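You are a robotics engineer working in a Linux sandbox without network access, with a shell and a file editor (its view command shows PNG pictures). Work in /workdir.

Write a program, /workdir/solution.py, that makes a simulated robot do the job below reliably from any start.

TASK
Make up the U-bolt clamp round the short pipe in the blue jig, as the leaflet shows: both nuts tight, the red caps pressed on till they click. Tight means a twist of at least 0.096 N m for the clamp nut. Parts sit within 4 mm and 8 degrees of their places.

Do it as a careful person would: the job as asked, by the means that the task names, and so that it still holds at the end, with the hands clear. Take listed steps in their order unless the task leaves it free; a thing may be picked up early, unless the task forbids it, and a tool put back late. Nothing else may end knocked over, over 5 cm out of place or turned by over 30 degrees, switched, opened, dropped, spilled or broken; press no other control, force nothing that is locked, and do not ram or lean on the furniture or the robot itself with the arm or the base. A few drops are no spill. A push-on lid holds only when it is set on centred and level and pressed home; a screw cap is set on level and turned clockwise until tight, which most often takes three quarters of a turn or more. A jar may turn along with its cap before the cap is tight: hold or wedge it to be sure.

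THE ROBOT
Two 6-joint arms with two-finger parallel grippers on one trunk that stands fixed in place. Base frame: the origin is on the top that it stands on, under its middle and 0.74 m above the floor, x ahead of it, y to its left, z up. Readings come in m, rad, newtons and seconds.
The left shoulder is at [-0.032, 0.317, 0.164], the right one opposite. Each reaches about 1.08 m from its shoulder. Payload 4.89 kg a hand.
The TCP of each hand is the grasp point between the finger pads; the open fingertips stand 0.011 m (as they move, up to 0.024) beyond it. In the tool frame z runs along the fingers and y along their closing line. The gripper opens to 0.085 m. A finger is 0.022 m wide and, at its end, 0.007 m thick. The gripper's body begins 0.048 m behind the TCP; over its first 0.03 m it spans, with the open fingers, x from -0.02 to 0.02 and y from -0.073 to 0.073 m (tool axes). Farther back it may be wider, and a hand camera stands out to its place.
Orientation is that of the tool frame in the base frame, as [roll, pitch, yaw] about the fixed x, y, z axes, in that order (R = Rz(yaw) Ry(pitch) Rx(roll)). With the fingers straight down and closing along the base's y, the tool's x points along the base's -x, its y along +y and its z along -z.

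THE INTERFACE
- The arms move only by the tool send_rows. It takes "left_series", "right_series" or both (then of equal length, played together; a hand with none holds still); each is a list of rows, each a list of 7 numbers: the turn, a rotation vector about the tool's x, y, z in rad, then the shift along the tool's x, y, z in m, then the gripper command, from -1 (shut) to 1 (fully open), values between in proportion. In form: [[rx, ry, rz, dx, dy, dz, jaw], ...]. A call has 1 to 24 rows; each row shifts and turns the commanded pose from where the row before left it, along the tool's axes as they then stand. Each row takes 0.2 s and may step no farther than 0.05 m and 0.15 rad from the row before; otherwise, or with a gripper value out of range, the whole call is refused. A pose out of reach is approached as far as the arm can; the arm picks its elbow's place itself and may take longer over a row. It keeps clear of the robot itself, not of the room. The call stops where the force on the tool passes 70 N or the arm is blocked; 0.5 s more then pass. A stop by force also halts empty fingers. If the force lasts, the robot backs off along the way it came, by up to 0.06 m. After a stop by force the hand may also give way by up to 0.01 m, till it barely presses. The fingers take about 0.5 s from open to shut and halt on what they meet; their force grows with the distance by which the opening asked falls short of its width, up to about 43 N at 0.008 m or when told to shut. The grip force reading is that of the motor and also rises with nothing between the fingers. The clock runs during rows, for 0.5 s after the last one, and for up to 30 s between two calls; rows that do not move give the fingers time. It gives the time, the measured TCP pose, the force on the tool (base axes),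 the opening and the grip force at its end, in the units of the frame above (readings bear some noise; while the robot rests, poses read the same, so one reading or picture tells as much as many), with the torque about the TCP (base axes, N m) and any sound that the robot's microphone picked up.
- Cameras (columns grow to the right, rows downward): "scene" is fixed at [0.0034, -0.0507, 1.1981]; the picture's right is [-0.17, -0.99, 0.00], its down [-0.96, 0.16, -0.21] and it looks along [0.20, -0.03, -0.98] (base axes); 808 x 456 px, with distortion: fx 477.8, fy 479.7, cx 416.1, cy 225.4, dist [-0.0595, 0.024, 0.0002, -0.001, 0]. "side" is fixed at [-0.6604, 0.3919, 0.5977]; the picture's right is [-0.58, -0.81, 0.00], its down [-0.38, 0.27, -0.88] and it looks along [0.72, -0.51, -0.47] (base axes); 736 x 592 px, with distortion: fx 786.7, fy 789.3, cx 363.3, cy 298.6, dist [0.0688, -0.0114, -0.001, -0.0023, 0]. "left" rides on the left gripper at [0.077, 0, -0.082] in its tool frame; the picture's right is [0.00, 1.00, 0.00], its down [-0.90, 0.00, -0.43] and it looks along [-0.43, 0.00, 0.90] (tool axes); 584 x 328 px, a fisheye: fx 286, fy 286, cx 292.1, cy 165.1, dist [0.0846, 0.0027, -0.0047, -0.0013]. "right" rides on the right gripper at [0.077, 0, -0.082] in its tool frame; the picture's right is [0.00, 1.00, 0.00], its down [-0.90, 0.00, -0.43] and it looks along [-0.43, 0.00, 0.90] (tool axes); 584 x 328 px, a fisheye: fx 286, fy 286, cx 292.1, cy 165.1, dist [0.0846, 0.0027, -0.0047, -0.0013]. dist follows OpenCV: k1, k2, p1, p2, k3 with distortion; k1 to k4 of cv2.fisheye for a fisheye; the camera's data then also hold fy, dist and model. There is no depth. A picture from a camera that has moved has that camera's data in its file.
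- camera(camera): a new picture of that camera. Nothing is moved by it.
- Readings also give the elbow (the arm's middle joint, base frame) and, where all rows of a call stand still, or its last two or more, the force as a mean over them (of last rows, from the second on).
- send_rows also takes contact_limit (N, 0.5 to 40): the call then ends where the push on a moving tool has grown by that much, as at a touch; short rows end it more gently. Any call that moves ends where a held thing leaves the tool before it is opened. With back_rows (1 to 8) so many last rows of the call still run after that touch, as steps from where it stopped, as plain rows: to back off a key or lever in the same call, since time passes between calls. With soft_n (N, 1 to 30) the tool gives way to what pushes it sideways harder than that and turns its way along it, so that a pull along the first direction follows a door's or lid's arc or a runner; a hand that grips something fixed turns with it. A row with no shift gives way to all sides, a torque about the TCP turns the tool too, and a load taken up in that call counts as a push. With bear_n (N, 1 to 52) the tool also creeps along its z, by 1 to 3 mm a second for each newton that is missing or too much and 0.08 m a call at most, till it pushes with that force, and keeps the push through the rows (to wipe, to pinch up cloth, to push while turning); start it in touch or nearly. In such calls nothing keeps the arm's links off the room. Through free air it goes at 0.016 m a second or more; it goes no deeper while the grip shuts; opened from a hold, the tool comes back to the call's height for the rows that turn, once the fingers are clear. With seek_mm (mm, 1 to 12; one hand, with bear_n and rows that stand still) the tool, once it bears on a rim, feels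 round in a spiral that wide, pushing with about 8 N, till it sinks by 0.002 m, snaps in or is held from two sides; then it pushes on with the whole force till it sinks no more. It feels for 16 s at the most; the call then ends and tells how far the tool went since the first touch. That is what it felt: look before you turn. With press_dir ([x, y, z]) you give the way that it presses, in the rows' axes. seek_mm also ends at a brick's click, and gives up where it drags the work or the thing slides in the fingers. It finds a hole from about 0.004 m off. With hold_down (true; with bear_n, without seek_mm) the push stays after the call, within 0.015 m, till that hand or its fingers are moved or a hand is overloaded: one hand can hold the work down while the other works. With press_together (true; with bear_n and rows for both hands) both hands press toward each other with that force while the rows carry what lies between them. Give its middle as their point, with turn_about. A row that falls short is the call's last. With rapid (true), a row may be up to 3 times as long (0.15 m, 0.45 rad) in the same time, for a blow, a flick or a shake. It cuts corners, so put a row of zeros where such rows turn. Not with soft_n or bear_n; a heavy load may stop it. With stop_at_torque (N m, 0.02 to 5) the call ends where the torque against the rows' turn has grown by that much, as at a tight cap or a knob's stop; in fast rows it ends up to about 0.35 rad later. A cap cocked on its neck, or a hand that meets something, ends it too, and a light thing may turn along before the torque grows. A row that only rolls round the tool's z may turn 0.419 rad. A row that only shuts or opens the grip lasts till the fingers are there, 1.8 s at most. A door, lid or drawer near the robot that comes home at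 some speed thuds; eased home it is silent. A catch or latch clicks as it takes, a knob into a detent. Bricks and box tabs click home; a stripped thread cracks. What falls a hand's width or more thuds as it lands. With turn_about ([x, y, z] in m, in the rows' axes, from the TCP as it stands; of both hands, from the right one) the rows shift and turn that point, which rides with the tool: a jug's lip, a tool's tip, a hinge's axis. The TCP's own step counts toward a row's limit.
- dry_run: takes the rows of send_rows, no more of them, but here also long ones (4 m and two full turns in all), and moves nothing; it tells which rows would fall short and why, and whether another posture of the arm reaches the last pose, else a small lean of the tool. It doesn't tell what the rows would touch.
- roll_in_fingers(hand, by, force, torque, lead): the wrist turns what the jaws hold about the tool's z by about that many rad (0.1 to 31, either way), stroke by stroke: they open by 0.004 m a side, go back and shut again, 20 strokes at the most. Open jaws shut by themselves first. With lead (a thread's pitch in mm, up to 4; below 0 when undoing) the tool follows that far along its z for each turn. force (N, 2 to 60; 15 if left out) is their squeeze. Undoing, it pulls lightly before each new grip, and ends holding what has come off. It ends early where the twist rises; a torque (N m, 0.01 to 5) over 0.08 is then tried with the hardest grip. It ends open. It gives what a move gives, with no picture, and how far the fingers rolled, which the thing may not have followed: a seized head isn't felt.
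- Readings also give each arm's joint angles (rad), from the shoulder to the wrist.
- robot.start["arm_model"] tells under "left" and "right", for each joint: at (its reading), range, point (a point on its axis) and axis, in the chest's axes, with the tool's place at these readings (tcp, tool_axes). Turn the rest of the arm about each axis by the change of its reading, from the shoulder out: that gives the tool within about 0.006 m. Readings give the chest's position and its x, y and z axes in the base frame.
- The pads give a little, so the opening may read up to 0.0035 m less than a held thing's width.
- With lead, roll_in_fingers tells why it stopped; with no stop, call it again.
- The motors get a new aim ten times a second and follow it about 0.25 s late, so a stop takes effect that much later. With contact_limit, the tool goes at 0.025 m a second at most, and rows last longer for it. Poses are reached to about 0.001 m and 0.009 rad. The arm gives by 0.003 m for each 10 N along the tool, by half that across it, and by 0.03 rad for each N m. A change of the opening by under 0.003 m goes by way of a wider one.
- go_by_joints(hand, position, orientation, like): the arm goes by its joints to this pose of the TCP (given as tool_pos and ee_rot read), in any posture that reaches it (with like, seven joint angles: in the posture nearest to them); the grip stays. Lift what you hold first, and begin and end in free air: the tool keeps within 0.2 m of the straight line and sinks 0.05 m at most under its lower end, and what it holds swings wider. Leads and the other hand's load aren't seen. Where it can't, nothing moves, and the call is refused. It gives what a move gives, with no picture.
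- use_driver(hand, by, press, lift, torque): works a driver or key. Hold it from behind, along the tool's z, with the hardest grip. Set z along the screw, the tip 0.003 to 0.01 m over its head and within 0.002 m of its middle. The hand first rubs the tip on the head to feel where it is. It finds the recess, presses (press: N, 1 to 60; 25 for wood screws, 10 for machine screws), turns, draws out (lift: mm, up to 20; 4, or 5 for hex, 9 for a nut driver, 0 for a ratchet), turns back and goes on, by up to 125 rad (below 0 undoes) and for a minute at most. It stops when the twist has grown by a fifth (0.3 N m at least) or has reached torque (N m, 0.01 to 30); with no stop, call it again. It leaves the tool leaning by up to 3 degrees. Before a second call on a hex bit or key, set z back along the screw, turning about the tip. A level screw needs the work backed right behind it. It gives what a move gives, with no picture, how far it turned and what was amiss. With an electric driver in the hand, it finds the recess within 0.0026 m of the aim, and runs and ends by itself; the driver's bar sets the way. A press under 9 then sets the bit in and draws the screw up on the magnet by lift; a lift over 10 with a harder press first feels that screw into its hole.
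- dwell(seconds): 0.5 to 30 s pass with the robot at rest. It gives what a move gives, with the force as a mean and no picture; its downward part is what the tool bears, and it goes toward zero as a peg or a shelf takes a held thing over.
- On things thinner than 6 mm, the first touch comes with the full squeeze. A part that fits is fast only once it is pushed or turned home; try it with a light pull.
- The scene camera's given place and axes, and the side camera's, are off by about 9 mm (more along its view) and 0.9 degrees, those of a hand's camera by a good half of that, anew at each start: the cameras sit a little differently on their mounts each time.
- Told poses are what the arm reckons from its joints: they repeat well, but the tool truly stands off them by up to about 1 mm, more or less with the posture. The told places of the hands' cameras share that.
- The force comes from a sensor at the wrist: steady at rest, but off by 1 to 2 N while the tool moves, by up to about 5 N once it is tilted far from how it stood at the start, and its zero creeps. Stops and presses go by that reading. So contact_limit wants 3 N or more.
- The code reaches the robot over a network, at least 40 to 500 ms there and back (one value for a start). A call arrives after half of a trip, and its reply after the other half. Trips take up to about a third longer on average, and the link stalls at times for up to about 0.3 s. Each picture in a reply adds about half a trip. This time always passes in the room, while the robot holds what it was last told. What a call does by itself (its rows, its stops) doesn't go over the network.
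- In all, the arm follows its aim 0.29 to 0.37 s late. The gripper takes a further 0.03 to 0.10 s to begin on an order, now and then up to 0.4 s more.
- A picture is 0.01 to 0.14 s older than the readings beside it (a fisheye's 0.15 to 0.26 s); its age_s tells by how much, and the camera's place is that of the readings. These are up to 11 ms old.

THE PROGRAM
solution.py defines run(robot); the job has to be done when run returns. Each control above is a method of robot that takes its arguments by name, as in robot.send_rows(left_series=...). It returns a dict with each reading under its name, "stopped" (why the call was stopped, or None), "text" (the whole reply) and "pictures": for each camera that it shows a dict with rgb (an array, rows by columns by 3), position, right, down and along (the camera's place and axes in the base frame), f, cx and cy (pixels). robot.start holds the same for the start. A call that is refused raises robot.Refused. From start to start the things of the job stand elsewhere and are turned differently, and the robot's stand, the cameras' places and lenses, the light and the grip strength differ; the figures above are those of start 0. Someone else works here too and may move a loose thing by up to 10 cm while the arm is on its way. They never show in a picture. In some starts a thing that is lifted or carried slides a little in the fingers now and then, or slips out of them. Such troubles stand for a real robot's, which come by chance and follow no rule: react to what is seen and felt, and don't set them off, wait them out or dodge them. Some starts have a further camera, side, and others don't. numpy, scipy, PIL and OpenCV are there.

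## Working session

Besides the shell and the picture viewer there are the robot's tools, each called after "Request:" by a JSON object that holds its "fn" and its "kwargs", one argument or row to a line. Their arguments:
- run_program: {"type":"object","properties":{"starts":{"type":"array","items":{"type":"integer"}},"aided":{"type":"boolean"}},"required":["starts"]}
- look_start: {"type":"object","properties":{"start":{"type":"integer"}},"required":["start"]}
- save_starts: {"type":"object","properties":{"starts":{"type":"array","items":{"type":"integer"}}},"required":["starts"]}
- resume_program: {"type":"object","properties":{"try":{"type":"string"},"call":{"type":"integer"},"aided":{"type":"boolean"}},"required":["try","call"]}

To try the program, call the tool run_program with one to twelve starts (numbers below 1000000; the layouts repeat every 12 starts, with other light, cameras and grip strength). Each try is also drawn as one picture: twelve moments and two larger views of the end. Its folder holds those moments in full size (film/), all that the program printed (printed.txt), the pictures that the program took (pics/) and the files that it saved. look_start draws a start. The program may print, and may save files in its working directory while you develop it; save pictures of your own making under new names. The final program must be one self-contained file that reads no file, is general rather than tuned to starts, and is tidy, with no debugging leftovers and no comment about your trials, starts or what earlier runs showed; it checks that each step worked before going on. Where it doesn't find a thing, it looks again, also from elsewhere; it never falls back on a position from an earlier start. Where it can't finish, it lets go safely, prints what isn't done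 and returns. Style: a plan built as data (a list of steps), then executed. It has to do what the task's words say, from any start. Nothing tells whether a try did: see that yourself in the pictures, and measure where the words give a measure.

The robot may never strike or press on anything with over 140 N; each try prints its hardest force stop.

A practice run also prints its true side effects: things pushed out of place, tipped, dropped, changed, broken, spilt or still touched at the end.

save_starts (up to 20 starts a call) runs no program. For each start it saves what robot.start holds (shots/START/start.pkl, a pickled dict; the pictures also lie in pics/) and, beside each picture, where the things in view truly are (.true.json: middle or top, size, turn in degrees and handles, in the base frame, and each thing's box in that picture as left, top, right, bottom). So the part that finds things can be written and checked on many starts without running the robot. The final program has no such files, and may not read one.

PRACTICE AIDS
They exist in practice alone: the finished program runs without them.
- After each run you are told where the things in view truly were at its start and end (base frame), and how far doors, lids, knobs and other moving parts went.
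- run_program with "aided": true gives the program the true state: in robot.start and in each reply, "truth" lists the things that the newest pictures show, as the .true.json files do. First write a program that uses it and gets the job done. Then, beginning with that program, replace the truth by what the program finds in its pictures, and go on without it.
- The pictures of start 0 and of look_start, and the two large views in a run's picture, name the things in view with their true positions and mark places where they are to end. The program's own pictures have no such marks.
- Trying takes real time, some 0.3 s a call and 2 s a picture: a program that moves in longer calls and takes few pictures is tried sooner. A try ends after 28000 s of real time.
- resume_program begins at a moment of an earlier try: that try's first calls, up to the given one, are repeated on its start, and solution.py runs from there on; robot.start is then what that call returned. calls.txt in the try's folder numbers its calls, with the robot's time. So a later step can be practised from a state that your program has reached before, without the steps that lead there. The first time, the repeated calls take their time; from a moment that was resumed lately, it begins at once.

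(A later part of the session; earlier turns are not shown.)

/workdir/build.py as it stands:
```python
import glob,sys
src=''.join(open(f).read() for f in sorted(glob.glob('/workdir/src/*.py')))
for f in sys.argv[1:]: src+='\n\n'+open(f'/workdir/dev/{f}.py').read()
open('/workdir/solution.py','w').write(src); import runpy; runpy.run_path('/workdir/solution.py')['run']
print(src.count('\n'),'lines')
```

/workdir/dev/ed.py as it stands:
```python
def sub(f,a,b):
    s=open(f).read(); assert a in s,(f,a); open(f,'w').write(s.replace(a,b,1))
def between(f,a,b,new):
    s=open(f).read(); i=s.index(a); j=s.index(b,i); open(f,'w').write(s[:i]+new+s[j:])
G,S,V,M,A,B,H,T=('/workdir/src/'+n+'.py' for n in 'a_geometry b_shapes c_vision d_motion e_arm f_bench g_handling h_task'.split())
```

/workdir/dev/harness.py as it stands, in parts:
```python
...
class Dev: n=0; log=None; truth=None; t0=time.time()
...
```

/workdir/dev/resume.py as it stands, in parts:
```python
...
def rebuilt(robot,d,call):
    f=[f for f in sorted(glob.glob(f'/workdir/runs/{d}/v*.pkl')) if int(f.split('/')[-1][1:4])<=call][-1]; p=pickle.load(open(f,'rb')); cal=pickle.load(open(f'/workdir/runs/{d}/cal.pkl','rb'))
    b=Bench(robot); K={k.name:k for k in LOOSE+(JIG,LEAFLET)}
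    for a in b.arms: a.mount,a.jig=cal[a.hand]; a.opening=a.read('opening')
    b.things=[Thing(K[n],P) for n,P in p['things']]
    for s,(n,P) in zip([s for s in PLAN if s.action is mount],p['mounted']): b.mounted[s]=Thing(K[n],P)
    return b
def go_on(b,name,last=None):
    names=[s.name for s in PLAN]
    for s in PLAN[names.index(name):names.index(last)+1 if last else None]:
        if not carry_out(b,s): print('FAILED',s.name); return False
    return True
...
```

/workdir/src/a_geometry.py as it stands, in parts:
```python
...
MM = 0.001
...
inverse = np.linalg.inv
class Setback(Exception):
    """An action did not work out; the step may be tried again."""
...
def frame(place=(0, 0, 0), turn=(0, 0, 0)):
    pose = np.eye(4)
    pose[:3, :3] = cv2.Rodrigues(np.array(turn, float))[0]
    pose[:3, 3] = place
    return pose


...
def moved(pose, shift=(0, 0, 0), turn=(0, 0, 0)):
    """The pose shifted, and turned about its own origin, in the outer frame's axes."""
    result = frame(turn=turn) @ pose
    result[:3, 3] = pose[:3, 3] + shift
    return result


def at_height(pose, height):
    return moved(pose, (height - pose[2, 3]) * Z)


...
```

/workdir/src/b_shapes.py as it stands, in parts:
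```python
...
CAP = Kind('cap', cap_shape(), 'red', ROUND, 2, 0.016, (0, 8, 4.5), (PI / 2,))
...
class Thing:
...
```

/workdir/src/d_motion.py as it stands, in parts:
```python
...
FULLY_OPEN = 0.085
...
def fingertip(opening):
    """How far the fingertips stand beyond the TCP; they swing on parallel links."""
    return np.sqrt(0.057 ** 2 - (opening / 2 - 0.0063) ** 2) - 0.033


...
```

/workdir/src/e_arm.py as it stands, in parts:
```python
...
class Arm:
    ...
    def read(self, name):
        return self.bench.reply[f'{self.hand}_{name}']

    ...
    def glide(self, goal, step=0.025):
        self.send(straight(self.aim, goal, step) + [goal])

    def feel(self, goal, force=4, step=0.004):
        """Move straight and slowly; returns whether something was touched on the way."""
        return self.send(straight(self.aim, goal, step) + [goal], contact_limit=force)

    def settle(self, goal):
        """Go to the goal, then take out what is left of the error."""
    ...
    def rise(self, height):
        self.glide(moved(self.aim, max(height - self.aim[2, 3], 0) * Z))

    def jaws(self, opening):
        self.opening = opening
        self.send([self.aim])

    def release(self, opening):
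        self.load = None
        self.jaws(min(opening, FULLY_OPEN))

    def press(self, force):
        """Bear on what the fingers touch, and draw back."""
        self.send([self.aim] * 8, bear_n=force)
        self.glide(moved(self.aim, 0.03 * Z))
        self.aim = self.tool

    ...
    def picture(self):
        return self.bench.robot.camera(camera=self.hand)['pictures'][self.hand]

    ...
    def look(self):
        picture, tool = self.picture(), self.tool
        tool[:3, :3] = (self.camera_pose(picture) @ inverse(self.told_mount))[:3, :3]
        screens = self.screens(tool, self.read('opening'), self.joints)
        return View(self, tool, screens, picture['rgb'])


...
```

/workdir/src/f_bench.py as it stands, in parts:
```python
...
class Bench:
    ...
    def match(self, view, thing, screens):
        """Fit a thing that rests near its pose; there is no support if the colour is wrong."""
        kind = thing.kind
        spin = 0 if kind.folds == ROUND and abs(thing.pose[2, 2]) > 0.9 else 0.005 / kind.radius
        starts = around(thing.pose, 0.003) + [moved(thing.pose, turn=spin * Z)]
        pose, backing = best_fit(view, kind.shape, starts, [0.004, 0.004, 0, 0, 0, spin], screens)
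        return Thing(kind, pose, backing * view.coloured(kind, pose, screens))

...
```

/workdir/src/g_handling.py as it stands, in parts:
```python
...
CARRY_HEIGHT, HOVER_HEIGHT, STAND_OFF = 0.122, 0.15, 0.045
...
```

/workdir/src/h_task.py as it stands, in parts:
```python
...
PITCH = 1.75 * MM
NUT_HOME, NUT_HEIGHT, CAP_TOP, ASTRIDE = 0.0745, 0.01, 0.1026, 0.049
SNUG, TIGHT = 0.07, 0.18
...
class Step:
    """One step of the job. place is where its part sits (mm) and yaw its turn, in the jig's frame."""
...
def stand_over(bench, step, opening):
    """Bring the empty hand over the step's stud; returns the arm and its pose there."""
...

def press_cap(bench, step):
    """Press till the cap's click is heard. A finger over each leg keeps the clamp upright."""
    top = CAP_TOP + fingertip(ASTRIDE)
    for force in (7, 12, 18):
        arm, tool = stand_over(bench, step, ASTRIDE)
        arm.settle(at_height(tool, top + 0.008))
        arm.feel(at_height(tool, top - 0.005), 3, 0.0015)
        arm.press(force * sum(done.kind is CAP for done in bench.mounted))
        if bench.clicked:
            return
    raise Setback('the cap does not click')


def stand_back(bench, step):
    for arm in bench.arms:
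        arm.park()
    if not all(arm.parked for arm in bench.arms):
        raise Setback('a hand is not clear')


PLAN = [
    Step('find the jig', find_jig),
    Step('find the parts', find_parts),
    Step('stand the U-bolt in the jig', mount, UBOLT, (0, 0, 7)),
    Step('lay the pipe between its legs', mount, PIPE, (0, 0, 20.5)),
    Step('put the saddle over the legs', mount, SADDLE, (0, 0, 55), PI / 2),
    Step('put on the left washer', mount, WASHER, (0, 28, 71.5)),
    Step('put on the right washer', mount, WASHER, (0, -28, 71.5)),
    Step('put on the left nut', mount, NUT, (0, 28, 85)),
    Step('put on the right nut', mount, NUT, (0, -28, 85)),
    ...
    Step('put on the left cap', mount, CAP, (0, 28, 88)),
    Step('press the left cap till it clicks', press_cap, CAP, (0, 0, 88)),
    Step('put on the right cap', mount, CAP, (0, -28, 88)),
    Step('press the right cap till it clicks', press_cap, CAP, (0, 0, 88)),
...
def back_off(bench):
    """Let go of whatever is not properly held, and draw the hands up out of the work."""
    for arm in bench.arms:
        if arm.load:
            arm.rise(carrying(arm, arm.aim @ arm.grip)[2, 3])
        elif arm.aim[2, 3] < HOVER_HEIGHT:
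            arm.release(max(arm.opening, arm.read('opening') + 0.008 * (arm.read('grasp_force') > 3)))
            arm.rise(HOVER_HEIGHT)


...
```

```bash
cd /workdir && cat > /tmp/e3.py <<'EOF'
exec(open('/workdir/dev/ed.py').read())
between(T,"def press_cap","def stand_back",'''def press_cap(bench, step):
    """Press on the cap with the shut fingertips till its click is heard."""
    top = CAP_TOP + fingertip(MM)
    for force in (9, 16, 25):
        arm, tool = stand_over(bench, step, MM)
        arm.settle(at_height(tool, top + 0.008))
        arm.feel(at_height(tool, top - 0.006), 3, 0.0015)
        arm.press(force)
        if bench.clicked:
            return
    raise Setback('the cap does not click')


def set_upright(bench, step):
    """The clamp can roll in the jig: centre it by closing the jaws lightly on both caps."""
    arm, tool = stand_over(bench, step, FULLY_OPEN)
    top, across = CAP_TOP + fingertip(FULLY_OPEN), 2 * LEG * MM + CAP.width
    arm.settle(at_height(tool, top + 0.008))
    if arm.feel(at_height(tool, top - 0.006)):
        raise Setback('the fingers do not go down beside the caps')
    arm.jaws(across - 0.002)
    met = arm.read('opening') > across - 0.0015
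    arm.jaws(FULLY_OPEN)
    arm.rise(HOVER_HEIGHT)
    if not met:
        raise Setback('the jaws did not meet both caps')


''')
sub(T,"NUT_HOME, NUT_HEIGHT, CAP_TOP, ASTRIDE = 0.0745, 0.01, 0.1026, 0.049","NUT_HOME, NUT_HEIGHT, CAP_TOP, LEG = 0.0745, 0.01, 0.1026, 28")
sub(T,"press_cap, CAP, (0, 0, 88))","press_cap, CAP, (0, 28, 88))")
sub(T,"press_cap, CAP, (0, 0, 88)),\n","press_cap, CAP, (0, -28, 88)),\n    Step('set the clamp upright', set_upright, CAP, (0, 0, 88)),\n")
sub(T,"arm.release(max(arm.opening, arm.read('opening') + 0.008 * (arm.read('grasp_force') > 3)))","arm.release(arm.read('opening') + 0.008 * (arm.read('grasp_force') > 3))")
EOF
python /tmp/e3.py
cat > dev/case.py <<'EOF'
def run(robot):
    b=rebuilt(robot,'017_start20',399)
    go_on(b,'set the clamp upright')
EOF
python build.py harness resume
```

```text
1723 lines
```

Request:
{"fn": "resume_program", "kwargs": {
  "try": "017_start20",
  "call": 399,
  "aided": true
}}

```text
start 20: the program ran to its end; ended at 1113 s after 10 calls; force stops 0; side effects: none; picture: runs/020_start20/film.png
truly, at the start (base frame, m): u-bolt middle [0.157, 0.113, 0.051], turned -63.0 degrees; short pipe middle [0.245, 0.042, 0.021], turned -111.0 degrees; saddle middle [0.06, 0.255, 0.008], turned 143.0 degrees; clamp washer middle [0.25, -0.281, 0.027], turned -76.0 degrees; clamp washer middle [0.264, -0.336, 0.027], turned -76.0 degrees; clamp nut middle [0.088, -0.069, 0.005], turned -13.0 degrees; red thread cap middle [0.154, -0.219, 0.008], turned 162.0 degrees; clamp nut middle [0.052, -0.273, 0.005], turned 147.0 degrees; red thread cap middle [0.282, -0.094, 0.008], turned 164.0 degrees; leaflet middle [0.446, -0.094, 0.133], turned -81.0 degrees; rack post middle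 [0.261, -0.664, 0.128], turned -90.0 degrees; washer board middle [0.257, -0.309, 0.015], turned -76.0 degrees
truly, at the end (base frame, m): short pipe middle [0.187, -0.08, 0.042], turned -89.0 degrees; saddle middle [0.19, -0.082, 0.063], turned 90.0 degrees; clamp washer middle [0.191, -0.054, 0.075], turned 55.0 degrees; clamp washer middle [0.19, -0.11, 0.071], turned -42.0 degrees; clamp nut middle [0.191, -0.11, 0.078], turned -90.0 degrees; red thread cap middle [0.191, -0.111, 0.092], turned 177.0 degrees; clamp nut middle [0.191, -0.054, 0.082], turned -149.0 degrees; red thread cap middle [0.191, -0.056, 0.098], turned 119.0 degrees
```

```bash
cd /workdir; cut -c1-150 runs/020_start20/log.txt
```

```text
STEP set the clamp upright #2
#3 follow<travel<stand_over l 1097.9 cpu0 [189.8 -79.7 150.2] F [-0.3, -2.2, -1.2] op 0.0851 0.0  
    AIM [189.9 -79.9 121.6]
#4 glide<settle<settle l 1099.4 cpu0 [189.9 -79.8 121.5] F [0.0, -1.7, -1.0] op 0.0851 0.2  
#5 feel<set_upright<carry_out l 1101.2 cpu0 [189.7 -79.8 107.9] F [0.0, -1.4, -0.9] op 0.0851 0.2  
#6 jaws<set_upright<carry_out l 1102.5 cpu0 [190.2 -82.2 110.5] F [-0.6, -7.6, 3.3] op 0.0725 5.0  
#7 jaws<set_upright<carry_out l 1104.7 cpu0 [190.2 -82.7 110.9] F [-0.2, -1.4, -1.6] op 0.0851 0.1  
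#8 glide<rise<set_upright l 1106.1 cpu0 [190.1 -80.3 150.3] F [-0.5, -1.7, -1.1] op 0.0851 0.0  
STEP clear the hands #8
#9 follow<park<stand_back l 1111.9 cpu1 [-126.1  155.2  692.9] F [0.0, -1.4, -1.0] op 0.0851 0.0  
#10 follow<park<stand_back l 1113.0 cpu1 [-126.   155.3  693.3] F [0.1, -1.5, -0.7] op 0.0851 0.1  
```

```bash
cd /workdir && cat > dev/case.py <<'EOF'
def run(robot):
    b=rebuilt(robot,'017_start20',399); step=PLAN[-2]
    def show(tag):
        arm.picture(); print(tag,(arm.tool[:3,3]*1000).round(1),arm.read('contact_force'),arm.read('opening'),[(t['centre'][1:],t['tilt']) for t in Dev.truth if 'thread cap' in t['name'] or 'short pipe' in t['name']])
    arm, tool = stand_over(b, step, FULLY_OPEN); top=CAP_TOP + fingertip(FULLY_OPEN)
    arm.glide(at_height(tool, top + 0.008)); arm.feel(at_height(tool, top - 0.008)); show('down')
    for k in range(7):
        arm.glide(moved(arm.aim,Y*.002)); show(k)
    arm.glide(moved(arm.aim,-Y*.014)); show('back')
    arm.rise(.15); show('up')
EOF
python build.py harness resume
```

```text
1723 lines
```

Request:
{"fn": "resume_program", "kwargs": {
  "try": "017_start20",
  "call": 399,
  "aided": true
}}

```text
start 20: the program ran to its end; ended at 1117 s after 24 calls; force stops 0; side effects: none; picture: runs/021_start20/film.png
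truly, at the start (base frame, m): u-bolt middle [0.157, 0.113, 0.051], turned -63.0 degrees; short pipe middle [0.245, 0.042, 0.021], turned -111.0 degrees; saddle middle [0.06, 0.255, 0.008], turned 143.0 degrees; clamp washer middle [0.25, -0.281, 0.027], turned -76.0 degrees; clamp washer middle [0.264, -0.336, 0.027], turned -76.0 degrees; clamp nut middle [0.088, -0.069, 0.005], turned -13.0 degrees; red thread cap middle [0.154, -0.219, 0.008], turned 162.0 degrees; clamp nut middle [0.052, -0.273, 0.005], turned 147.0 degrees; red thread cap middle [0.282, -0.094, 0.008], turned 164.0 degrees; leaflet middle [0.446, -0.094, 0.133], turned -81.0 degrees; rack post middle [0.261, -0.664, 0.128], turned -90.0 degrees; washer board middle [0.257, -0.309, 0.015], turned -76.0 degrees
truly, at the end (base frame, m): short pipe middle [0.187, -0.08, 0.042], turned -89.0 degrees; saddle middle [0.19, -0.079, 0.063], turned 90.0 degrees; clamp washer middle [0.19, -0.051, 0.072], turned 55.0 degrees; clamp washer middle [0.19, -0.107, 0.074], turned -42.0 degrees; clamp nut middle [0.191, -0.106, 0.082], turned -90.0 degrees; red thread cap middle [0.191, -0.105, 0.096], turned 177.0 degrees; clamp nut middle [0.191, -0.05, 0.078], turned -149.0 degrees; red thread cap middle [0.191, -0.049, 0.094], turned 119.0 degrees; black holder middle [0.158, 0.113, 0.026], turned -63.0 degrees; leaflet middle [0.446, -0.094, 0.133], turned -81.0 degrees; washer board middle [0.257, -0.309, 0.015], turned -76.0 degrees; pipe rest middle [0.2, 0.24, 0.01], turned -90.0 degrees
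down [189.8 -80.  105.7] [0.1, -1.2, -1.2] 0.0851 [([-0.08, 0.042], 137), ([-0.112, 0.092], 5), ([-0.056, 0.098], 5)]
0 [189.7 -78.4 105.2] [-0.1, -1.5, -0.9] 0.0851 [([-0.08, 0.042], 137), ([-0.112, 0.092], 5), ([-0.056, 0.098], 5)]
1 [189.6 -76.5 105.5] [-0.1, -4.2, -0.7] 0.0851 [([-0.079, 0.042], 138), ([-0.111, 0.092], 4), ([-0.056, 0.098], 4)]
2 [189.6 -75.2 106.2] [-0.4, -5.5, 0.6] 0.0851 [([-0.079, 0.042], 139), ([-0.11, 0.093], 3), ([-0.055, 0.097], 3)]
3 [189.5 -73.8 106.9] [-0.1, -7.2, 2.0] 0.0856 [([-0.079, 0.042], 140), ([-0.109, 0.094], 1), ([-0.053, 0.097], 2)]
4 [189.4 -72.  108. ] [-0.7, -7.1, 2.8] 0.0856 [([-0.08, 0.042], 142), ([-0.107, 0.095], 1), ([-0.052, 0.096], 0)]
5 [189.6 -70.6 108.4] [-1.0, -8.5, 4.2] 0.0856 [([-0.08, 0.042], 144), ([-0.106, 0.095], 2), ([-0.05, 0.095], 2)]
6 [190.3 -69.3 108.8] [-1.1, -11.7, 5.3] 0.0856 [([-0.08, 0.042], 145), ([-0.105, 0.096], 4), ([-0.049, 0.094], 3)]
back [190.  -80.5 105.7] [-0.4, -1.0, -1.3] 0.0851 [([-0.08, 0.042], 145), ([-0.105, 0.096], 3), ([-0.049, 0.094], 3)]
up [189.9 -80.2 150. ] [-0.1, -1.8, -1.7] 0.0851 [([-0.08, 0.042], 145), ([-0.105, 0.096], 3), ([-0.049, 0.094], 3)]
```

```bash
cd /workdir && cat > /tmp/e4.py <<'EOF'
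exec(open('/workdir/dev/ed.py').read())
between(T,"    if arm.feel(at_height(tool, top - 0.006)):","    met = ",'''    astride = at_height(tool, top - 0.006)
    if arm.feel(astride):
        raise Setback('the fingers do not go down beside the caps')
    arm.jaws(across - 0.003)
    arm.settle(astride)
''')
sub(T,"across - 0.0015","across - 0.002")
EOF
python /tmp/e4.py
cat > dev/case.py <<'EOF'
def run(robot):
    b=rebuilt(robot,'017_start20',399)
    go_on(b,'set the clamp upright')
EOF
python build.py harness resume
```

```text
1725 lines
```

Request:
{"fn": "resume_program", "kwargs": {
  "try": "017_start20",
  "call": 399,
  "aided": true
}}

```text
start 20: the program ran to its end; ended at 1118 s after 14 calls; force stops 0; side effects: none; picture: runs/022_start20/film.png
truly, at the start (base frame, m): u-bolt middle [0.157, 0.113, 0.051], turned -63.0 degrees; short pipe middle [0.245, 0.042, 0.021], turned -111.0 degrees; saddle middle [0.06, 0.255, 0.008], turned 143.0 degrees; clamp washer middle [0.25, -0.281, 0.027], turned -76.0 degrees; clamp washer middle [0.264, -0.336, 0.027], turned -76.0 degrees; clamp nut middle [0.088, -0.069, 0.005], turned -13.0 degrees; red thread cap middle [0.154, -0.219, 0.008], turned 162.0 degrees; clamp nut middle [0.052, -0.273, 0.005], turned 147.0 degrees; red thread cap middle [0.282, -0.094, 0.008], turned 164.0 degrees; leaflet middle [0.446, -0.094, 0.133], turned -81.0 degrees; rack post middle [0.261, -0.664, 0.128], turned -90.0 degrees; washer board middle [0.257, -0.309, 0.015], turned -76.0 degrees
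truly, at the end (base frame, m): short pipe middle [0.187, -0.08, 0.042], turned -89.0 degrees; saddle middle [0.19, -0.081, 0.063], turned 90.0 degrees; clamp washer middle [0.19, -0.054, 0.074], turned 55.0 degrees; clamp washer middle [0.19, -0.11, 0.071], turned -42.0 degrees; clamp nut middle [0.191, -0.109, 0.079], turned -90.0 degrees; red thread cap middle [0.191, -0.11, 0.093], turned 177.0 degrees; clamp nut middle [0.191, -0.054, 0.081], turned -149.0 degrees; red thread cap middle [0.191, -0.054, 0.097], turned 119.0 degrees
```

```bash
cd /workdir; cut -c1-150 runs/022_start20/log.txt; python build.py harness
```

```text
STEP set the clamp upright #2
#3 follow<travel<stand_over l 1097.9 cpu0 [189.8 -79.7 150.2] F [-0.3, -2.2, -1.2] op 0.0851 0.0  
    AIM [189.9 -79.9 121.6]
#4 glide<settle<settle l 1099.4 cpu0 [189.9 -79.8 121.5] F [0.0, -1.7, -1.0] op 0.0851 0.2  
#5 feel<set_upright<carry_out l 1101.2 cpu0 [189.7 -79.8 107.9] F [0.0, -1.4, -0.9] op 0.0851 0.2  
#6 jaws<set_upright<carry_out l 1102.5 cpu0 [190.3 -82.7 111. ] F [-1.2, -6.5, 4.9] op 0.0713 4.9  
    AIM [189.9 -79.9 107.6]
#7 glide<settle<settle l 1103.8 cpu1 [190.3 -82.8 111. ] F [-1.3, -6.6, 5.0] op 0.0713 4.6  
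#8 glide<settle<settle l 1105.1 cpu1 [189.6 -81.  108.1] F [-0.1, -8.1, 4.6] op 0.0715 4.9  
#9 glide<settle<settle l 1106.4 cpu1 [189.9 -80.6 107.9] F [-0.6, -10.1, 5.4] op 0.072 6.3  
#10 glide<settle<settle l 1107.7 cpu1 [190.4 -80.3 107.7] F [-1.0, -10.9, 5.3] op 0.0725 7.1  
#11 jaws<set_upright<carry_out l 1109.8 cpu1 [190.4 -80.7 108.1] F [-0.3, -1.5, -1.2] op 0.0851 0.1  
#12 glide<rise<set_upright l 1111.3 cpu1 [189.4 -76.2 146.2] F [-0.6, -1.7, -1.0] op 0.0851 0.1  
STEP clear the hands #12
#13 follow<park<stand_back l 1117.1 cpu1 [-125.5  159.8  690. ] F [-0.3, -1.2, -1.3] op 0.0851 0.0  
#14 follow<park<stand_back l 1118.2 cpu1 [-125.2  159.5  690. ] F [-0.3, -1.7, -1.0] op 0.0851 0.1  
1709 lines
```

```bash
cd /workdir && cat > /tmp/e4.py <<'EOF'
exec(open('/workdir/dev/ed.py').read())
between(T,"def set_upright","def stand_back",'''def set_upright(bench, step):
    """The clamp can roll in the jig: nudge it to and fro between the open fingers, ever less."""
    arm, tool = stand_over(bench, step, FULLY_OPEN)
    astride = at_height(tool, CAP_TOP - 0.008 + fingertip(FULLY_OPEN))
    arm.settle(moved(astride, 0.016 * Z))
    if arm.feel(astride):
        raise Setback('the fingers do not go down beside the caps')
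    for sway in (11, -10.2, 9.4, -8.6, 7.8, 0):
        arm.glide(astride @ frame(sway * MM * Y), 0.002)
    arm.rise(HOVER_HEIGHT)
    view = arm.look()
    for seat in (arm.jig @ done.seat for done in bench.mounted if done.kind is CAP):
        cap = bench.match(view, Thing(CAP, seat), ())
        if cap.support < 0.4 or abs((inverse(seat) @ cap.pose)[1, 3]) > 0.002:
            raise Setback('the clamp does not stand upright')


''')
EOF
python /tmp/e4.py; python build.py harness resume
```

```text
1725 lines
```

Request:
{"fn": "resume_program", "kwargs": {
  "try": "017_start20",
  "call": 399,
  "aided": true
}}

```text
start 20: the program ran to its end; ended at 1127 s after 15 calls; force stops 0; side effects: none; picture: runs/023_start20/film.png
truly, at the start (base frame, m): u-bolt middle [0.157, 0.113, 0.051], turned -63.0 degrees; short pipe middle [0.245, 0.042, 0.021], turned -111.0 degrees; saddle middle [0.06, 0.255, 0.008], turned 143.0 degrees; clamp washer middle [0.25, -0.281, 0.027], turned -76.0 degrees; clamp washer middle [0.264, -0.336, 0.027], turned -76.0 degrees; clamp nut middle [0.088, -0.069, 0.005], turned -13.0 degrees; red thread cap middle [0.154, -0.219, 0.008], turned 162.0 degrees; clamp nut middle [0.052, -0.273, 0.005], turned 147.0 degrees; red thread cap middle [0.282, -0.094, 0.008], turned 164.0 degrees; leaflet middle [0.446, -0.094, 0.133], turned -81.0 degrees; rack post middle [0.261, -0.664, 0.128], turned -90.0 degrees; washer board middle [0.257, -0.309, 0.015], turned -76.0 degrees
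truly, at the end (base frame, m): short pipe middle [0.187, -0.08, 0.042], turned -89.0 degrees; saddle middle [0.19, -0.08, 0.063], turned 90.0 degrees; clamp washer middle [0.19, -0.051, 0.072], turned 55.0 degrees; clamp washer middle [0.19, -0.107, 0.073], turned -42.0 degrees; clamp nut middle [0.191, -0.107, 0.081], turned -91.0 degrees; red thread cap middle [0.191, -0.106, 0.095], turned 177.0 degrees; clamp nut middle [0.191, -0.051, 0.079], turned -149.0 degrees; red thread cap middle [0.191, -0.051, 0.095], turned 119.0 degrees
```

```bash
cd /workdir; cut -c1-150 runs/023_start20/log.txt; python build.py harness
```

```text
STEP set the clamp upright #2
#3 follow<travel<stand_over l 1097.9 cpu0 [189.8 -79.9 150.2] F [-0.2, -1.9, -1.2] op 0.0851 0.0  
    AIM [189.9 -79.9 121.6]
#4 glide<settle<settle l 1099.4 cpu0 [189.8 -79.9 121.4] F [-0.1, -1.6, -0.8] op 0.0851 0.2  
#5 feel<set_upright<carry_out l 1101.5 cpu0 [189.6 -79.9 105.6] F [0.0, -1.5, -1.1] op 0.0851 0.2  
#6 glide<set_upright<carry_out l 1103.8 cpu0 [190.2 -71.3 107.7] F [-1.3, -7.8, 2.2] op 0.0856 0.1  
#7 glide<set_upright<carry_out l 1107.0 cpu0 [190.2 -88.9 106. ] F [-0.3, 3.8, 0.9] op 0.0851 0.1  
#8 glide<set_upright<carry_out l 1110.1 cpu0 [189.4 -71.1 106.6] F [-0.6, -5.5, -0.3] op 0.0851 0.3  
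#9 glide<set_upright<carry_out l 1113.0 cpu0 [190.1 -87.2 105.8] F [-0.5, 2.1, 0.7] op 0.0851 0.6  
#10 glide<set_upright<carry_out l 1115.9 cpu1 [189.6 -72.4 105.7] F [-0.3, -1.9, -1.3] op 0.0851 0.0  
#11 glide<set_upright<carry_out l 1117.8 cpu1 [189.9 -79.6 105.4] F [-0.3, -1.5, -1.3] op 0.0851 0.1  
#12 glide<rise<set_upright l 1119.3 cpu1 [189.7 -79.5 149.9] F [-0.3, -1.2, -1.5] op 0.0851 0.1  
#13 look set_upright<carry_out<carry_out
    scan v13 cap [190.4 -50.5] 0.83 err 0.8
    scan v13 cap [ 190.7 -106.2] 0.81 err 0.4
STEP clear the hands #13
#14 follow<park<stand_back l 1125.6 cpu1 [-124.8  156.5  693.6] F [0.1, -1.4, -1.1] op 0.0851 0.0  
#15 follow<park<stand_back l 1126.7 cpu1 [-125.1  156.1  693.4] F [0.3, -1.3, -1.2] op 0.0851 0.0  
1709 lines
```

```bash
cd /workdir && sed -i 's/abs((inverse(seat) @ cap.pose)\[1, 3\]) > 0.002:/abs((inverse(seat) @ cap.pose)[1, 3]) > 0.0025:/' src/h_task.py && python build.py harness; rm -rf runs/018_* runs/019_* runs/02[0-3]_*; df -h /workdir | tail -1
```

```text
1709 lines
/dev/vda        252G  2.4G   79G   3% /
```

Request:
{"fn": "run_program", "kwargs": {
  "starts": [22,24,25,26,27,29,30,31],
  "aided": true
}}

```text
start 22: the program ran to its end; ended at 1639 s after 859 calls; force stops 0; side effects: none; picture: runs/024_start22/film.png
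truly, at the start (base frame, m): u-bolt middle [0.26, 0.15, 0.051], turned -72.0 degrees; short pipe middle [0.371, 0.317, 0.021], turned -90.0 degrees; saddle middle [0.054, 0.109, 0.008], turned 76.0 degrees; clamp washer middle [0.231, -0.222, 0.027], turned -114.0 degrees; clamp washer middle [0.209, -0.274, 0.027], turned -114.0 degrees; clamp nut middle [0.259, -0.117, 0.005], turned -169.0 degrees; red thread cap middle [0.023, -0.109, 0.008], turned -51.0 degrees; clamp nut middle [0.1, -0.11, 0.005], turned -72.0 degrees; red thread cap middle [0.11, -0.026, 0.008], turned 109.0 degrees; leaflet middle [0.458, -0.069, 0.133], turned -87.0 degrees; black holder middle [0.26, 0.151, 0.026], turned -72.0 degrees; rack post middle [0.261, -0.614, 0.128], turned -90.0 degrees
truly, at the end (base frame, m): u-bolt middle [0.19, -0.03, 0.051], turned -90.0 degrees; short pipe middle [0.187, -0.03, 0.042], turned -90.0 degrees; saddle middle [0.19, -0.028, 0.063], turned 90.0 degrees; clamp washer middle [0.19, 0.0, 0.07], turned -2.0 degrees; clamp washer middle [0.191, -0.055, 0.075], turned -93.0 degrees; clamp nut middle [0.191, -0.055, 0.082], turned -152.0 degrees; red thread cap middle [0.191, 0.002, 0.092], turned -126.0 degrees; clamp nut middle [0.191, 0.001, 0.078], turned -151.0 degrees; red thread cap middle [0.113, -0.095, 0.008], turned 37.0 degrees
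put on the right cap: the cap does not go down onto its seat
put on the right cap: the cap does not go down onto its seat
put on the right cap: the cap does not go down onto its seat
put on the right cap: the cap does not go down onto its seat
put on the right cap: the cap does not go down onto its seat
put on the right cap: the cap does not go down onto its seat
put on the right cap: the cap does not go down onto its seat
put on the right cap: the cap does not go down onto its seat
Not done: put on the right cap; press the right cap till it clicks; set the clamp upright

start 24: the program ran to its end; ended at 1172 s after 431 calls; force stops 0; side effects: none; picture: runs/024_start24/film.png
truly, at the start (base frame, m): u-bolt middle [0.207, 0.146, 0.051], turned -82.0 degrees; short pipe middle [0.296, 0.295, 0.021], turned 52.0 degrees; saddle middle [0.001, 0.165, 0.008], turned 68.0 degrees; clamp washer middle [0.164, -0.155, 0.027], turned -75.0 degrees; clamp washer middle [0.178, -0.209, 0.027], turned -75.0 degrees; clamp nut middle [0.131, -0.323, 0.005], turned 49.0 degrees; red thread cap middle [0.065, -0.266, 0.008], turned 102.0 degrees; clamp nut middle [0.238, 0.049, 0.005], turned -153.0 degrees; red thread cap middle [-0.004, -0.282, 0.008], turned 28.0 degrees; leaflet middle [0.413, -0.057, 0.133], turned -76.0 degrees; rack post middle [0.211, -0.614, 0.128], turned -90.0 degrees; rack post middle [0.211, -0.686, 0.128], turned -90.0 degrees; post holder middle [0.215, -0.65, 0.015], turned -90.0 degrees; washer board middle [0.171, -0.182, 0.015], turned -75.0 degrees
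truly, at the end (base frame, m): u-bolt middle [0.14, -0.029, 0.051], turned -91.0 degrees; short pipe middle [0.137, -0.03, 0.042], turned -90.0 degrees; saddle middle [0.139, -0.028, 0.063], turned 90.0 degrees; clamp washer middle [0.14, 0.0, 0.072], turned 29.0 degrees; clamp washer middle [0.14, -0.056, 0.074], turned -62.0 degrees; clamp nut middle [0.14, -0.057, 0.081], turned -31.0 degrees; red thread cap middle [0.141, -0.001, 0.094], turned -153.0 degrees; clamp nut middle [0.14, -0.001, 0.079], turned -89.0 degrees; red thread cap middle [0.14, -0.056, 0.096], turned 73.0 degrees
put on the right nut: the left arm fell short
put on the right nut: the right arm fell short
put on the right nut: the left arm fell short
put on the right nut: the left arm fell short
The clamp is made up: both nuts are tight and both caps have clicked.

start 25: the program ran to its end; ended at 1209 s after 403 calls; force stops 0; side effects: none; picture: runs/024_start25/film.png
truly, at the start (base frame, m): u-bolt middle [0.136, 0.124, 0.051], turned -59.0 degrees; short pipe middle [0.292, 0.063, 0.021], turned 50.0 degrees; saddle middle [0.283, 0.229, 0.008], turned 131.0 degrees; clamp washer middle [0.246, -0.287, 0.027], turned -99.0 degrees; clamp washer middle [0.237, -0.342, 0.027], turned -99.0 degrees; clamp nut middle [0.261, -0.067, 0.005], turned 19.0 degrees; red thread cap middle [0.107, -0.029, 0.008], turned -89.0 degrees; clamp nut middle [0.046, -0.244, 0.005], turned 156.0 degrees; red thread cap middle [0.148, -0.006, 0.008], turned -65.0 degrees; leaflet middle [0.463, -0.014, 0.133], turned -87.0 degrees; washer board middle [0.241, -0.314, 0.015], turned -99.0 degrees
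truly, at the end (base frame, m): u-bolt middle [0.19, -0.081, 0.051], turned -89.0 degrees; short pipe middle [0.188, -0.08, 0.042], turned 91.0 degrees; saddle middle [0.19, -0.081, 0.063], turned 91.0 degrees; clamp washer middle [0.189, -0.053, 0.073], turned 42.0 degrees; clamp washer middle [0.19, -0.109, 0.073], turned -73.0 degrees; clamp nut middle [0.19, -0.053, 0.081], turned 15.0 degrees; red thread cap middle [0.191, -0.109, 0.094], turned 137.0 degrees; clamp nut middle [0.191, -0.109, 0.08], turned 151.0 degrees; red thread cap middle [0.19, -0.053, 0.095], turned -19.0 degrees
find the jig: the left arm fell short
find the jig: the left arm fell short
find the jig: the left arm fell short
find the jig: the left arm fell short
find the jig: the left arm fell short
The clamp is made up: both nuts are tight and both caps have clicked.

start 26: the program ran to its end; ended at 1005 s after 386 calls; force stops 0; side effects: none; picture: runs/024_start26/film.png
truly, at the start (base frame, m): u-bolt middle [0.166, 0.09, 0.051], turned -87.0 degrees; short pipe middle [0.084, 0.049, 0.021], turned 2.0 degrees; saddle middle [0.305, 0.145, 0.008], turned -149.0 degrees; clamp washer middle [0.233, -0.263, 0.027], turned -99.0 degrees; clamp washer middle [0.224, -0.319, 0.027], turned -99.0 degrees; clamp nut middle [0.341, -0.142, 0.005], turned -163.0 degrees; red thread cap middle [0.307, -0.322, 0.008], turned -111.0 degrees; clamp nut middle [0.082, -0.113, 0.005], turned 88.0 degrees; red thread cap middle [0.32, -0.387, 0.008], turned 7.0 degrees; rack post middle [0.261, -0.664, 0.128], turned -90.0 degrees; leaflet middle [0.484, -0.165, 0.133], turned -94.0 degrees; rack post middle [0.261, -0.736, 0.128], turned -90.0 degrees; washer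 board middle [0.229, -0.291, 0.015], turned -99.0 degrees; post holder middle [0.265, -0.7, 0.015], turned -90.0 degrees; black holder middle [0.167, 0.09, 0.026], turned -87.0 degrees; yellow sign middle [0.151, -0.74, 0.03], turned -90.0 degrees
truly, at the end (base frame, m): u-bolt middle [0.19, -0.079, 0.051], turned -91.0 degrees; short pipe middle [0.189, -0.08, 0.042], turned -92.0 degrees; saddle middle [0.19, -0.08, 0.063], turned -91.0 degrees; clamp washer middle [0.191, -0.051, 0.073], turned 26.0 degrees; clamp washer middle [0.19, -0.107, 0.073], turned -57.0 degrees; clamp nut middle [0.189, -0.107, 0.081], turned -152.0 degrees; red thread cap middle [0.19, -0.051, 0.094], turned -68.0 degrees; clamp nut middle [0.19, -0.051, 0.08], turned 29.0 degrees; red thread cap middle [0.189, -0.107, 0.095], turned 84.0 degrees
The clamp is made up: both nuts are tight and both caps have clicked.

start 27: the program ran to its end; ended at 945 s after 276 calls; force stops 0; side effects: none; picture: runs/024_start27/film.png
truly, at the start (base frame, m): u-bolt middle [0.229, 0.18, 0.051], turned -90.0 degrees; short pipe middle [0.054, 0.249, 0.021], turned -18.0 degrees; saddle middle [0.31, 0.031, 0.008], turned 48.0 degrees; clamp washer middle [0.168, -0.142, 0.027], turned -97.0 degrees; clamp washer middle [0.161, -0.197, 0.027], turned -97.0 degrees; clamp nut middle [0.178, -0.309, 0.005], turned 119.0 degrees; red thread cap middle [0.167, 0.123, 0.008], turned -132.0 degrees; clamp nut middle [-0.023, -0.097, 0.005], turned 99.0 degrees; red thread cap middle [0.322, -0.164, 0.008], turned 36.0 degrees; leaflet middle [0.471, 0.028, 0.133], turned -87.0 degrees; black holder middle [0.23, 0.18, 0.026], turned -90.0 degrees; washer board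 middle [0.164, -0.17, 0.015], turned -97.0 degrees
truly, at the end (base frame, m): u-bolt middle [0.192, 0.034, 0.013], turned -5.0 degrees; short pipe middle [0.054, 0.249, 0.021], turned -18.0 degrees; saddle middle [0.31, 0.031, 0.008], turned 48.0 degrees; clamp washer middle [0.168, -0.142, 0.027], turned -97.0 degrees; clamp washer middle [0.161, -0.197, 0.027], turned -97.0 degrees; clamp nut middle [0.178, -0.309, 0.005], turned 119.0 degrees; red thread cap middle [0.167, 0.123, 0.008], turned -132.0 degrees; clamp nut middle [-0.023, -0.097, 0.005], turned 99.0 degrees; red thread cap middle [0.322, -0.164, 0.008], turned 36.0 degrees
stand the U-bolt in the jig: the U-bolt slipped out of the fingers
stand the U-bolt in the jig: no U-bolt is to be seen
stand the U-bolt in the jig: no U-bolt is to be seen
stand the U-bolt in the jig: no U-bolt is to be seen
stand the U-bolt in the jig: no U-bolt is to be seen
stand the U-bolt in the jig: no U-bolt is to be seen
stand the U-bolt in the jig: no U-bolt is to be seen
stand the U-bolt in the jig: no U-bolt is to be seen
Not done: stand the U-bolt in the jig; lay the pipe between its legs; put the saddle over the legs; put on the left washer; put on the right washer; put on the left nut; put on the right nut; run both nuts down; tighten both nuts; put on the left cap; press the left cap till it clicks; put on the right cap; press the right cap till it clicks; set the clamp upright

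start 29: the program ran to its end; ended at 1693 s after 878 calls; force stops 0; side effects: none; picture: runs/024_start29/film.png
truly, at the start (base frame, m): u-bolt middle [0.25, 0.151, 0.051], turned -76.0 degrees; short pipe middle [0.027, 0.094, 0.021], turned 95.0 degrees; saddle middle [0.375, 0.29, 0.008], turned 120.0 degrees; clamp washer middle [0.233, -0.261, 0.027], turned -93.0 degrees; clamp washer middle [0.23, -0.317, 0.027], turned -93.0 degrees; clamp nut middle [0.4, -0.342, 0.005], turned -5.0 degrees; red thread cap middle [0.194, -0.17, 0.008], turned -46.0 degrees; clamp nut middle [0.067, -0.058, 0.005], turned 100.0 degrees; red thread cap middle [0.041, -0.264, 0.008], turned 8.0 degrees; leaflet middle [0.457, -0.03, 0.133], turned -93.0 degrees; rack post middle [0.261, -0.614, 0.128], turned -90.0 degrees; rack post middle [0.261, -0.686, 0.128], turned -90.0 degrees
truly, at the end (base frame, m): u-bolt middle [0.19, -0.03, 0.051], turned -90.0 degrees; short pipe middle [0.187, -0.03, 0.042], turned 89.0 degrees; saddle middle [0.19, -0.028, 0.063], turned 90.0 degrees; clamp washer middle [0.19, 0.0, 0.071], turned -5.0 degrees; clamp washer middle [0.19, -0.056, 0.075], turned -90.0 degrees; clamp nut middle [0.191, 0.0, 0.078], turned 30.0 degrees; red thread cap middle [0.191, 0.001, 0.092], turned -29.0 degrees; clamp nut middle [0.191, -0.055, 0.082], turned -31.0 degrees; red thread cap middle [0.041, -0.263, 0.008], turned 3.0 degrees
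put on the right cap: the cap does not go down onto its seat
put on the right cap: the cap does not go down onto its seat
put on the right cap: the cap does not go down onto its seat
put on the right cap: the cap does not go down onto its seat
put on the right cap: the cap does not go down onto its seat
put on the right cap: the cap does not go down onto its seat
put on the right cap: the cap does not go down onto its seat
put on the right cap: the cap does not go down onto its seat
Not done: put on the right cap; press the right cap till it clicks; set the clamp upright

start 30: the program ran to its end; ended at 472 s after 232 calls; force stops 0; side effects: none; picture: runs/024_start30/film.png
truly, at the start (base frame, m): u-bolt middle [0.285, 0.073, 0.051], turned -91.0 degrees; short pipe middle [0.097, 0.16, 0.021], turned -114.0 degrees; saddle middle [0.303, -0.123, 0.008], turned -147.0 degrees; clamp washer middle [0.272, -0.242, 0.027], turned -71.0 degrees; clamp washer middle [0.289, -0.295, 0.027], turned -71.0 degrees; clamp nut middle [0.101, -0.229, 0.005], turned -173.0 degrees; red thread cap middle [0.138, -0.32, 0.008], turned -48.0 degrees; clamp nut middle [-0.019, -0.347, 0.005], turned 139.0 degrees; red thread cap middle [0.087, -0.16, 0.008], turned 76.0 degrees; leaflet middle [0.483, -0.113, 0.133], turned -97.0 degrees; rack post middle [0.261, -0.664, 0.128], turned -90.0 degrees; rack post middle [0.261, -0.736, 0.128], turned -90.0 degrees; black holder middle [0.286, 0.073, 0.026], turned -91.0 degrees; post holder middle [0.265, -0.7, 0.015], turned -90.0 degrees; washer board middle [0.28, -0.268, 0.015], turned -71.0 degrees; yellow sign middle [0.151, -0.74, 0.03], turned -90.0 degrees
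truly, at the end (base frame, m): u-bolt middle [0.19, -0.079, 0.051], turned -90.0 degrees; short pipe middle [0.192, -0.08, 0.042], turned -90.0 degrees; saddle middle [0.19, -0.079, 0.064], turned -90.0 degrees; clamp washer middle [0.19, -0.051, 0.073], turned -119.0 degrees; clamp washer middle [0.19, -0.108, 0.073], turned -28.0 degrees; clamp nut middle [0.189, -0.051, 0.09], turned -149.0 degrees; red thread cap middle [0.138, -0.32, 0.008], turned -48.0 degrees; clamp nut middle [-0.019, -0.347, 0.005], turned 139.0 degrees; red thread cap middle [0.087, -0.16, 0.008], turned 76.0 degrees
put on the right nut: the left arm fell short
put on the right nut: the left arm fell short
put on the right nut: the left arm fell short
put on the right nut: the left arm fell short
put on the right nut: the left arm fell short
put on the right nut: the left arm fell short
put on the right nut: the left arm fell short
put on the right nut: the left arm fell short
Not done: put on the right nut; run both nuts down; tighten both nuts; put on the left cap; press the left cap till it clicks; put on the right cap; press the right cap till it clicks; set the clamp upright

start 31: the program ran to its end; ended at 524 s after 145 calls; force stops 0; side effects: none; picture: runs/024_start31/film.png
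truly, at the start (base frame, m): u-bolt middle [0.287, 0.115, 0.051], turned -88.0 degrees; short pipe middle [0.278, -0.01, 0.021], turned -1.0 degrees; saddle middle [0.063, -0.096, 0.008], turned -45.0 degrees; clamp washer middle [0.302, -0.264, 0.027], turned -74.0 degrees; clamp washer middle [0.318, -0.318, 0.027], turned -74.0 degrees; clamp nut middle [-0.018, -0.178, 0.005], turned -38.0 degrees; red thread cap middle [0.291, -0.123, 0.008], turned 81.0 degrees; clamp nut middle [0.291, -0.166, 0.005], turned 39.0 degrees; red thread cap middle [0.116, -0.304, 0.008], turned -11.0 degrees; rack post middle [0.261, -0.664, 0.128], turned -90.0 degrees; leaflet middle [0.459, 0.036, 0.133], turned -89.0 degrees; rack post middle [0.261, -0.736, 0.128], turned -90.0 degrees; washer board middle [0.31, -0.291, 0.015], turned -74.0 degrees; post holder middle [0.265, -0.7, 0.015], turned -90.0 degrees; yellow sign middle [0.151, -0.74, 0.03], turned -90.0 degrees; bin rail middle [0.115, -0.74, 0.033], turned -90.0 degrees
truly, at the end (base frame, m): u-bolt middle [0.287, 0.116, 0.051], turned -88.0 degrees; short pipe middle [0.278, -0.01, 0.021], turned -1.0 degrees; saddle middle [0.063, -0.096, 0.008], turned -45.0 degrees; clamp washer middle [0.302, -0.264, 0.027], turned -74.0 degrees; clamp washer middle [0.318, -0.318, 0.027], turned -74.0 degrees; clamp nut middle [-0.018, -0.178, 0.005], turned -38.0 degrees; red thread cap middle [0.291, -0.123, 0.008], turned 81.0 degrees; clamp nut middle [0.291, -0.166, 0.005], turned 39.0 degrees; red thread cap middle [0.116, -0.304, 0.008], turned -11.0 degrees
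stand the U-bolt in the jig: the U-bolt slipped out of the fingers
stand the U-bolt in the jig: the U-bolt is not where it was seen
stand the U-bolt in the jig: the U-bolt is not where it was seen
stand the U-bolt in the jig: the U-bolt is not where it was seen
stand the U-bolt in the jig: the U-bolt is not where it was seen
stand the U-bolt in the jig: the U-bolt is not where it was seen
stand the U-bolt in the jig: the U-bolt is not where it was seen
stand the U-bolt in the jig: the U-bolt is not where it was seen
Not done: stand the U-bolt in the jig; lay the pipe between its legs; put the saddle over the legs; put on the left washer; put on the right washer; put on the left nut; put on the right nut; run both nuts down; tighten both nuts; put on the left cap; press the left cap till it clicks; put on the right cap; press the right cap till it clicks; set the clamp upright
```

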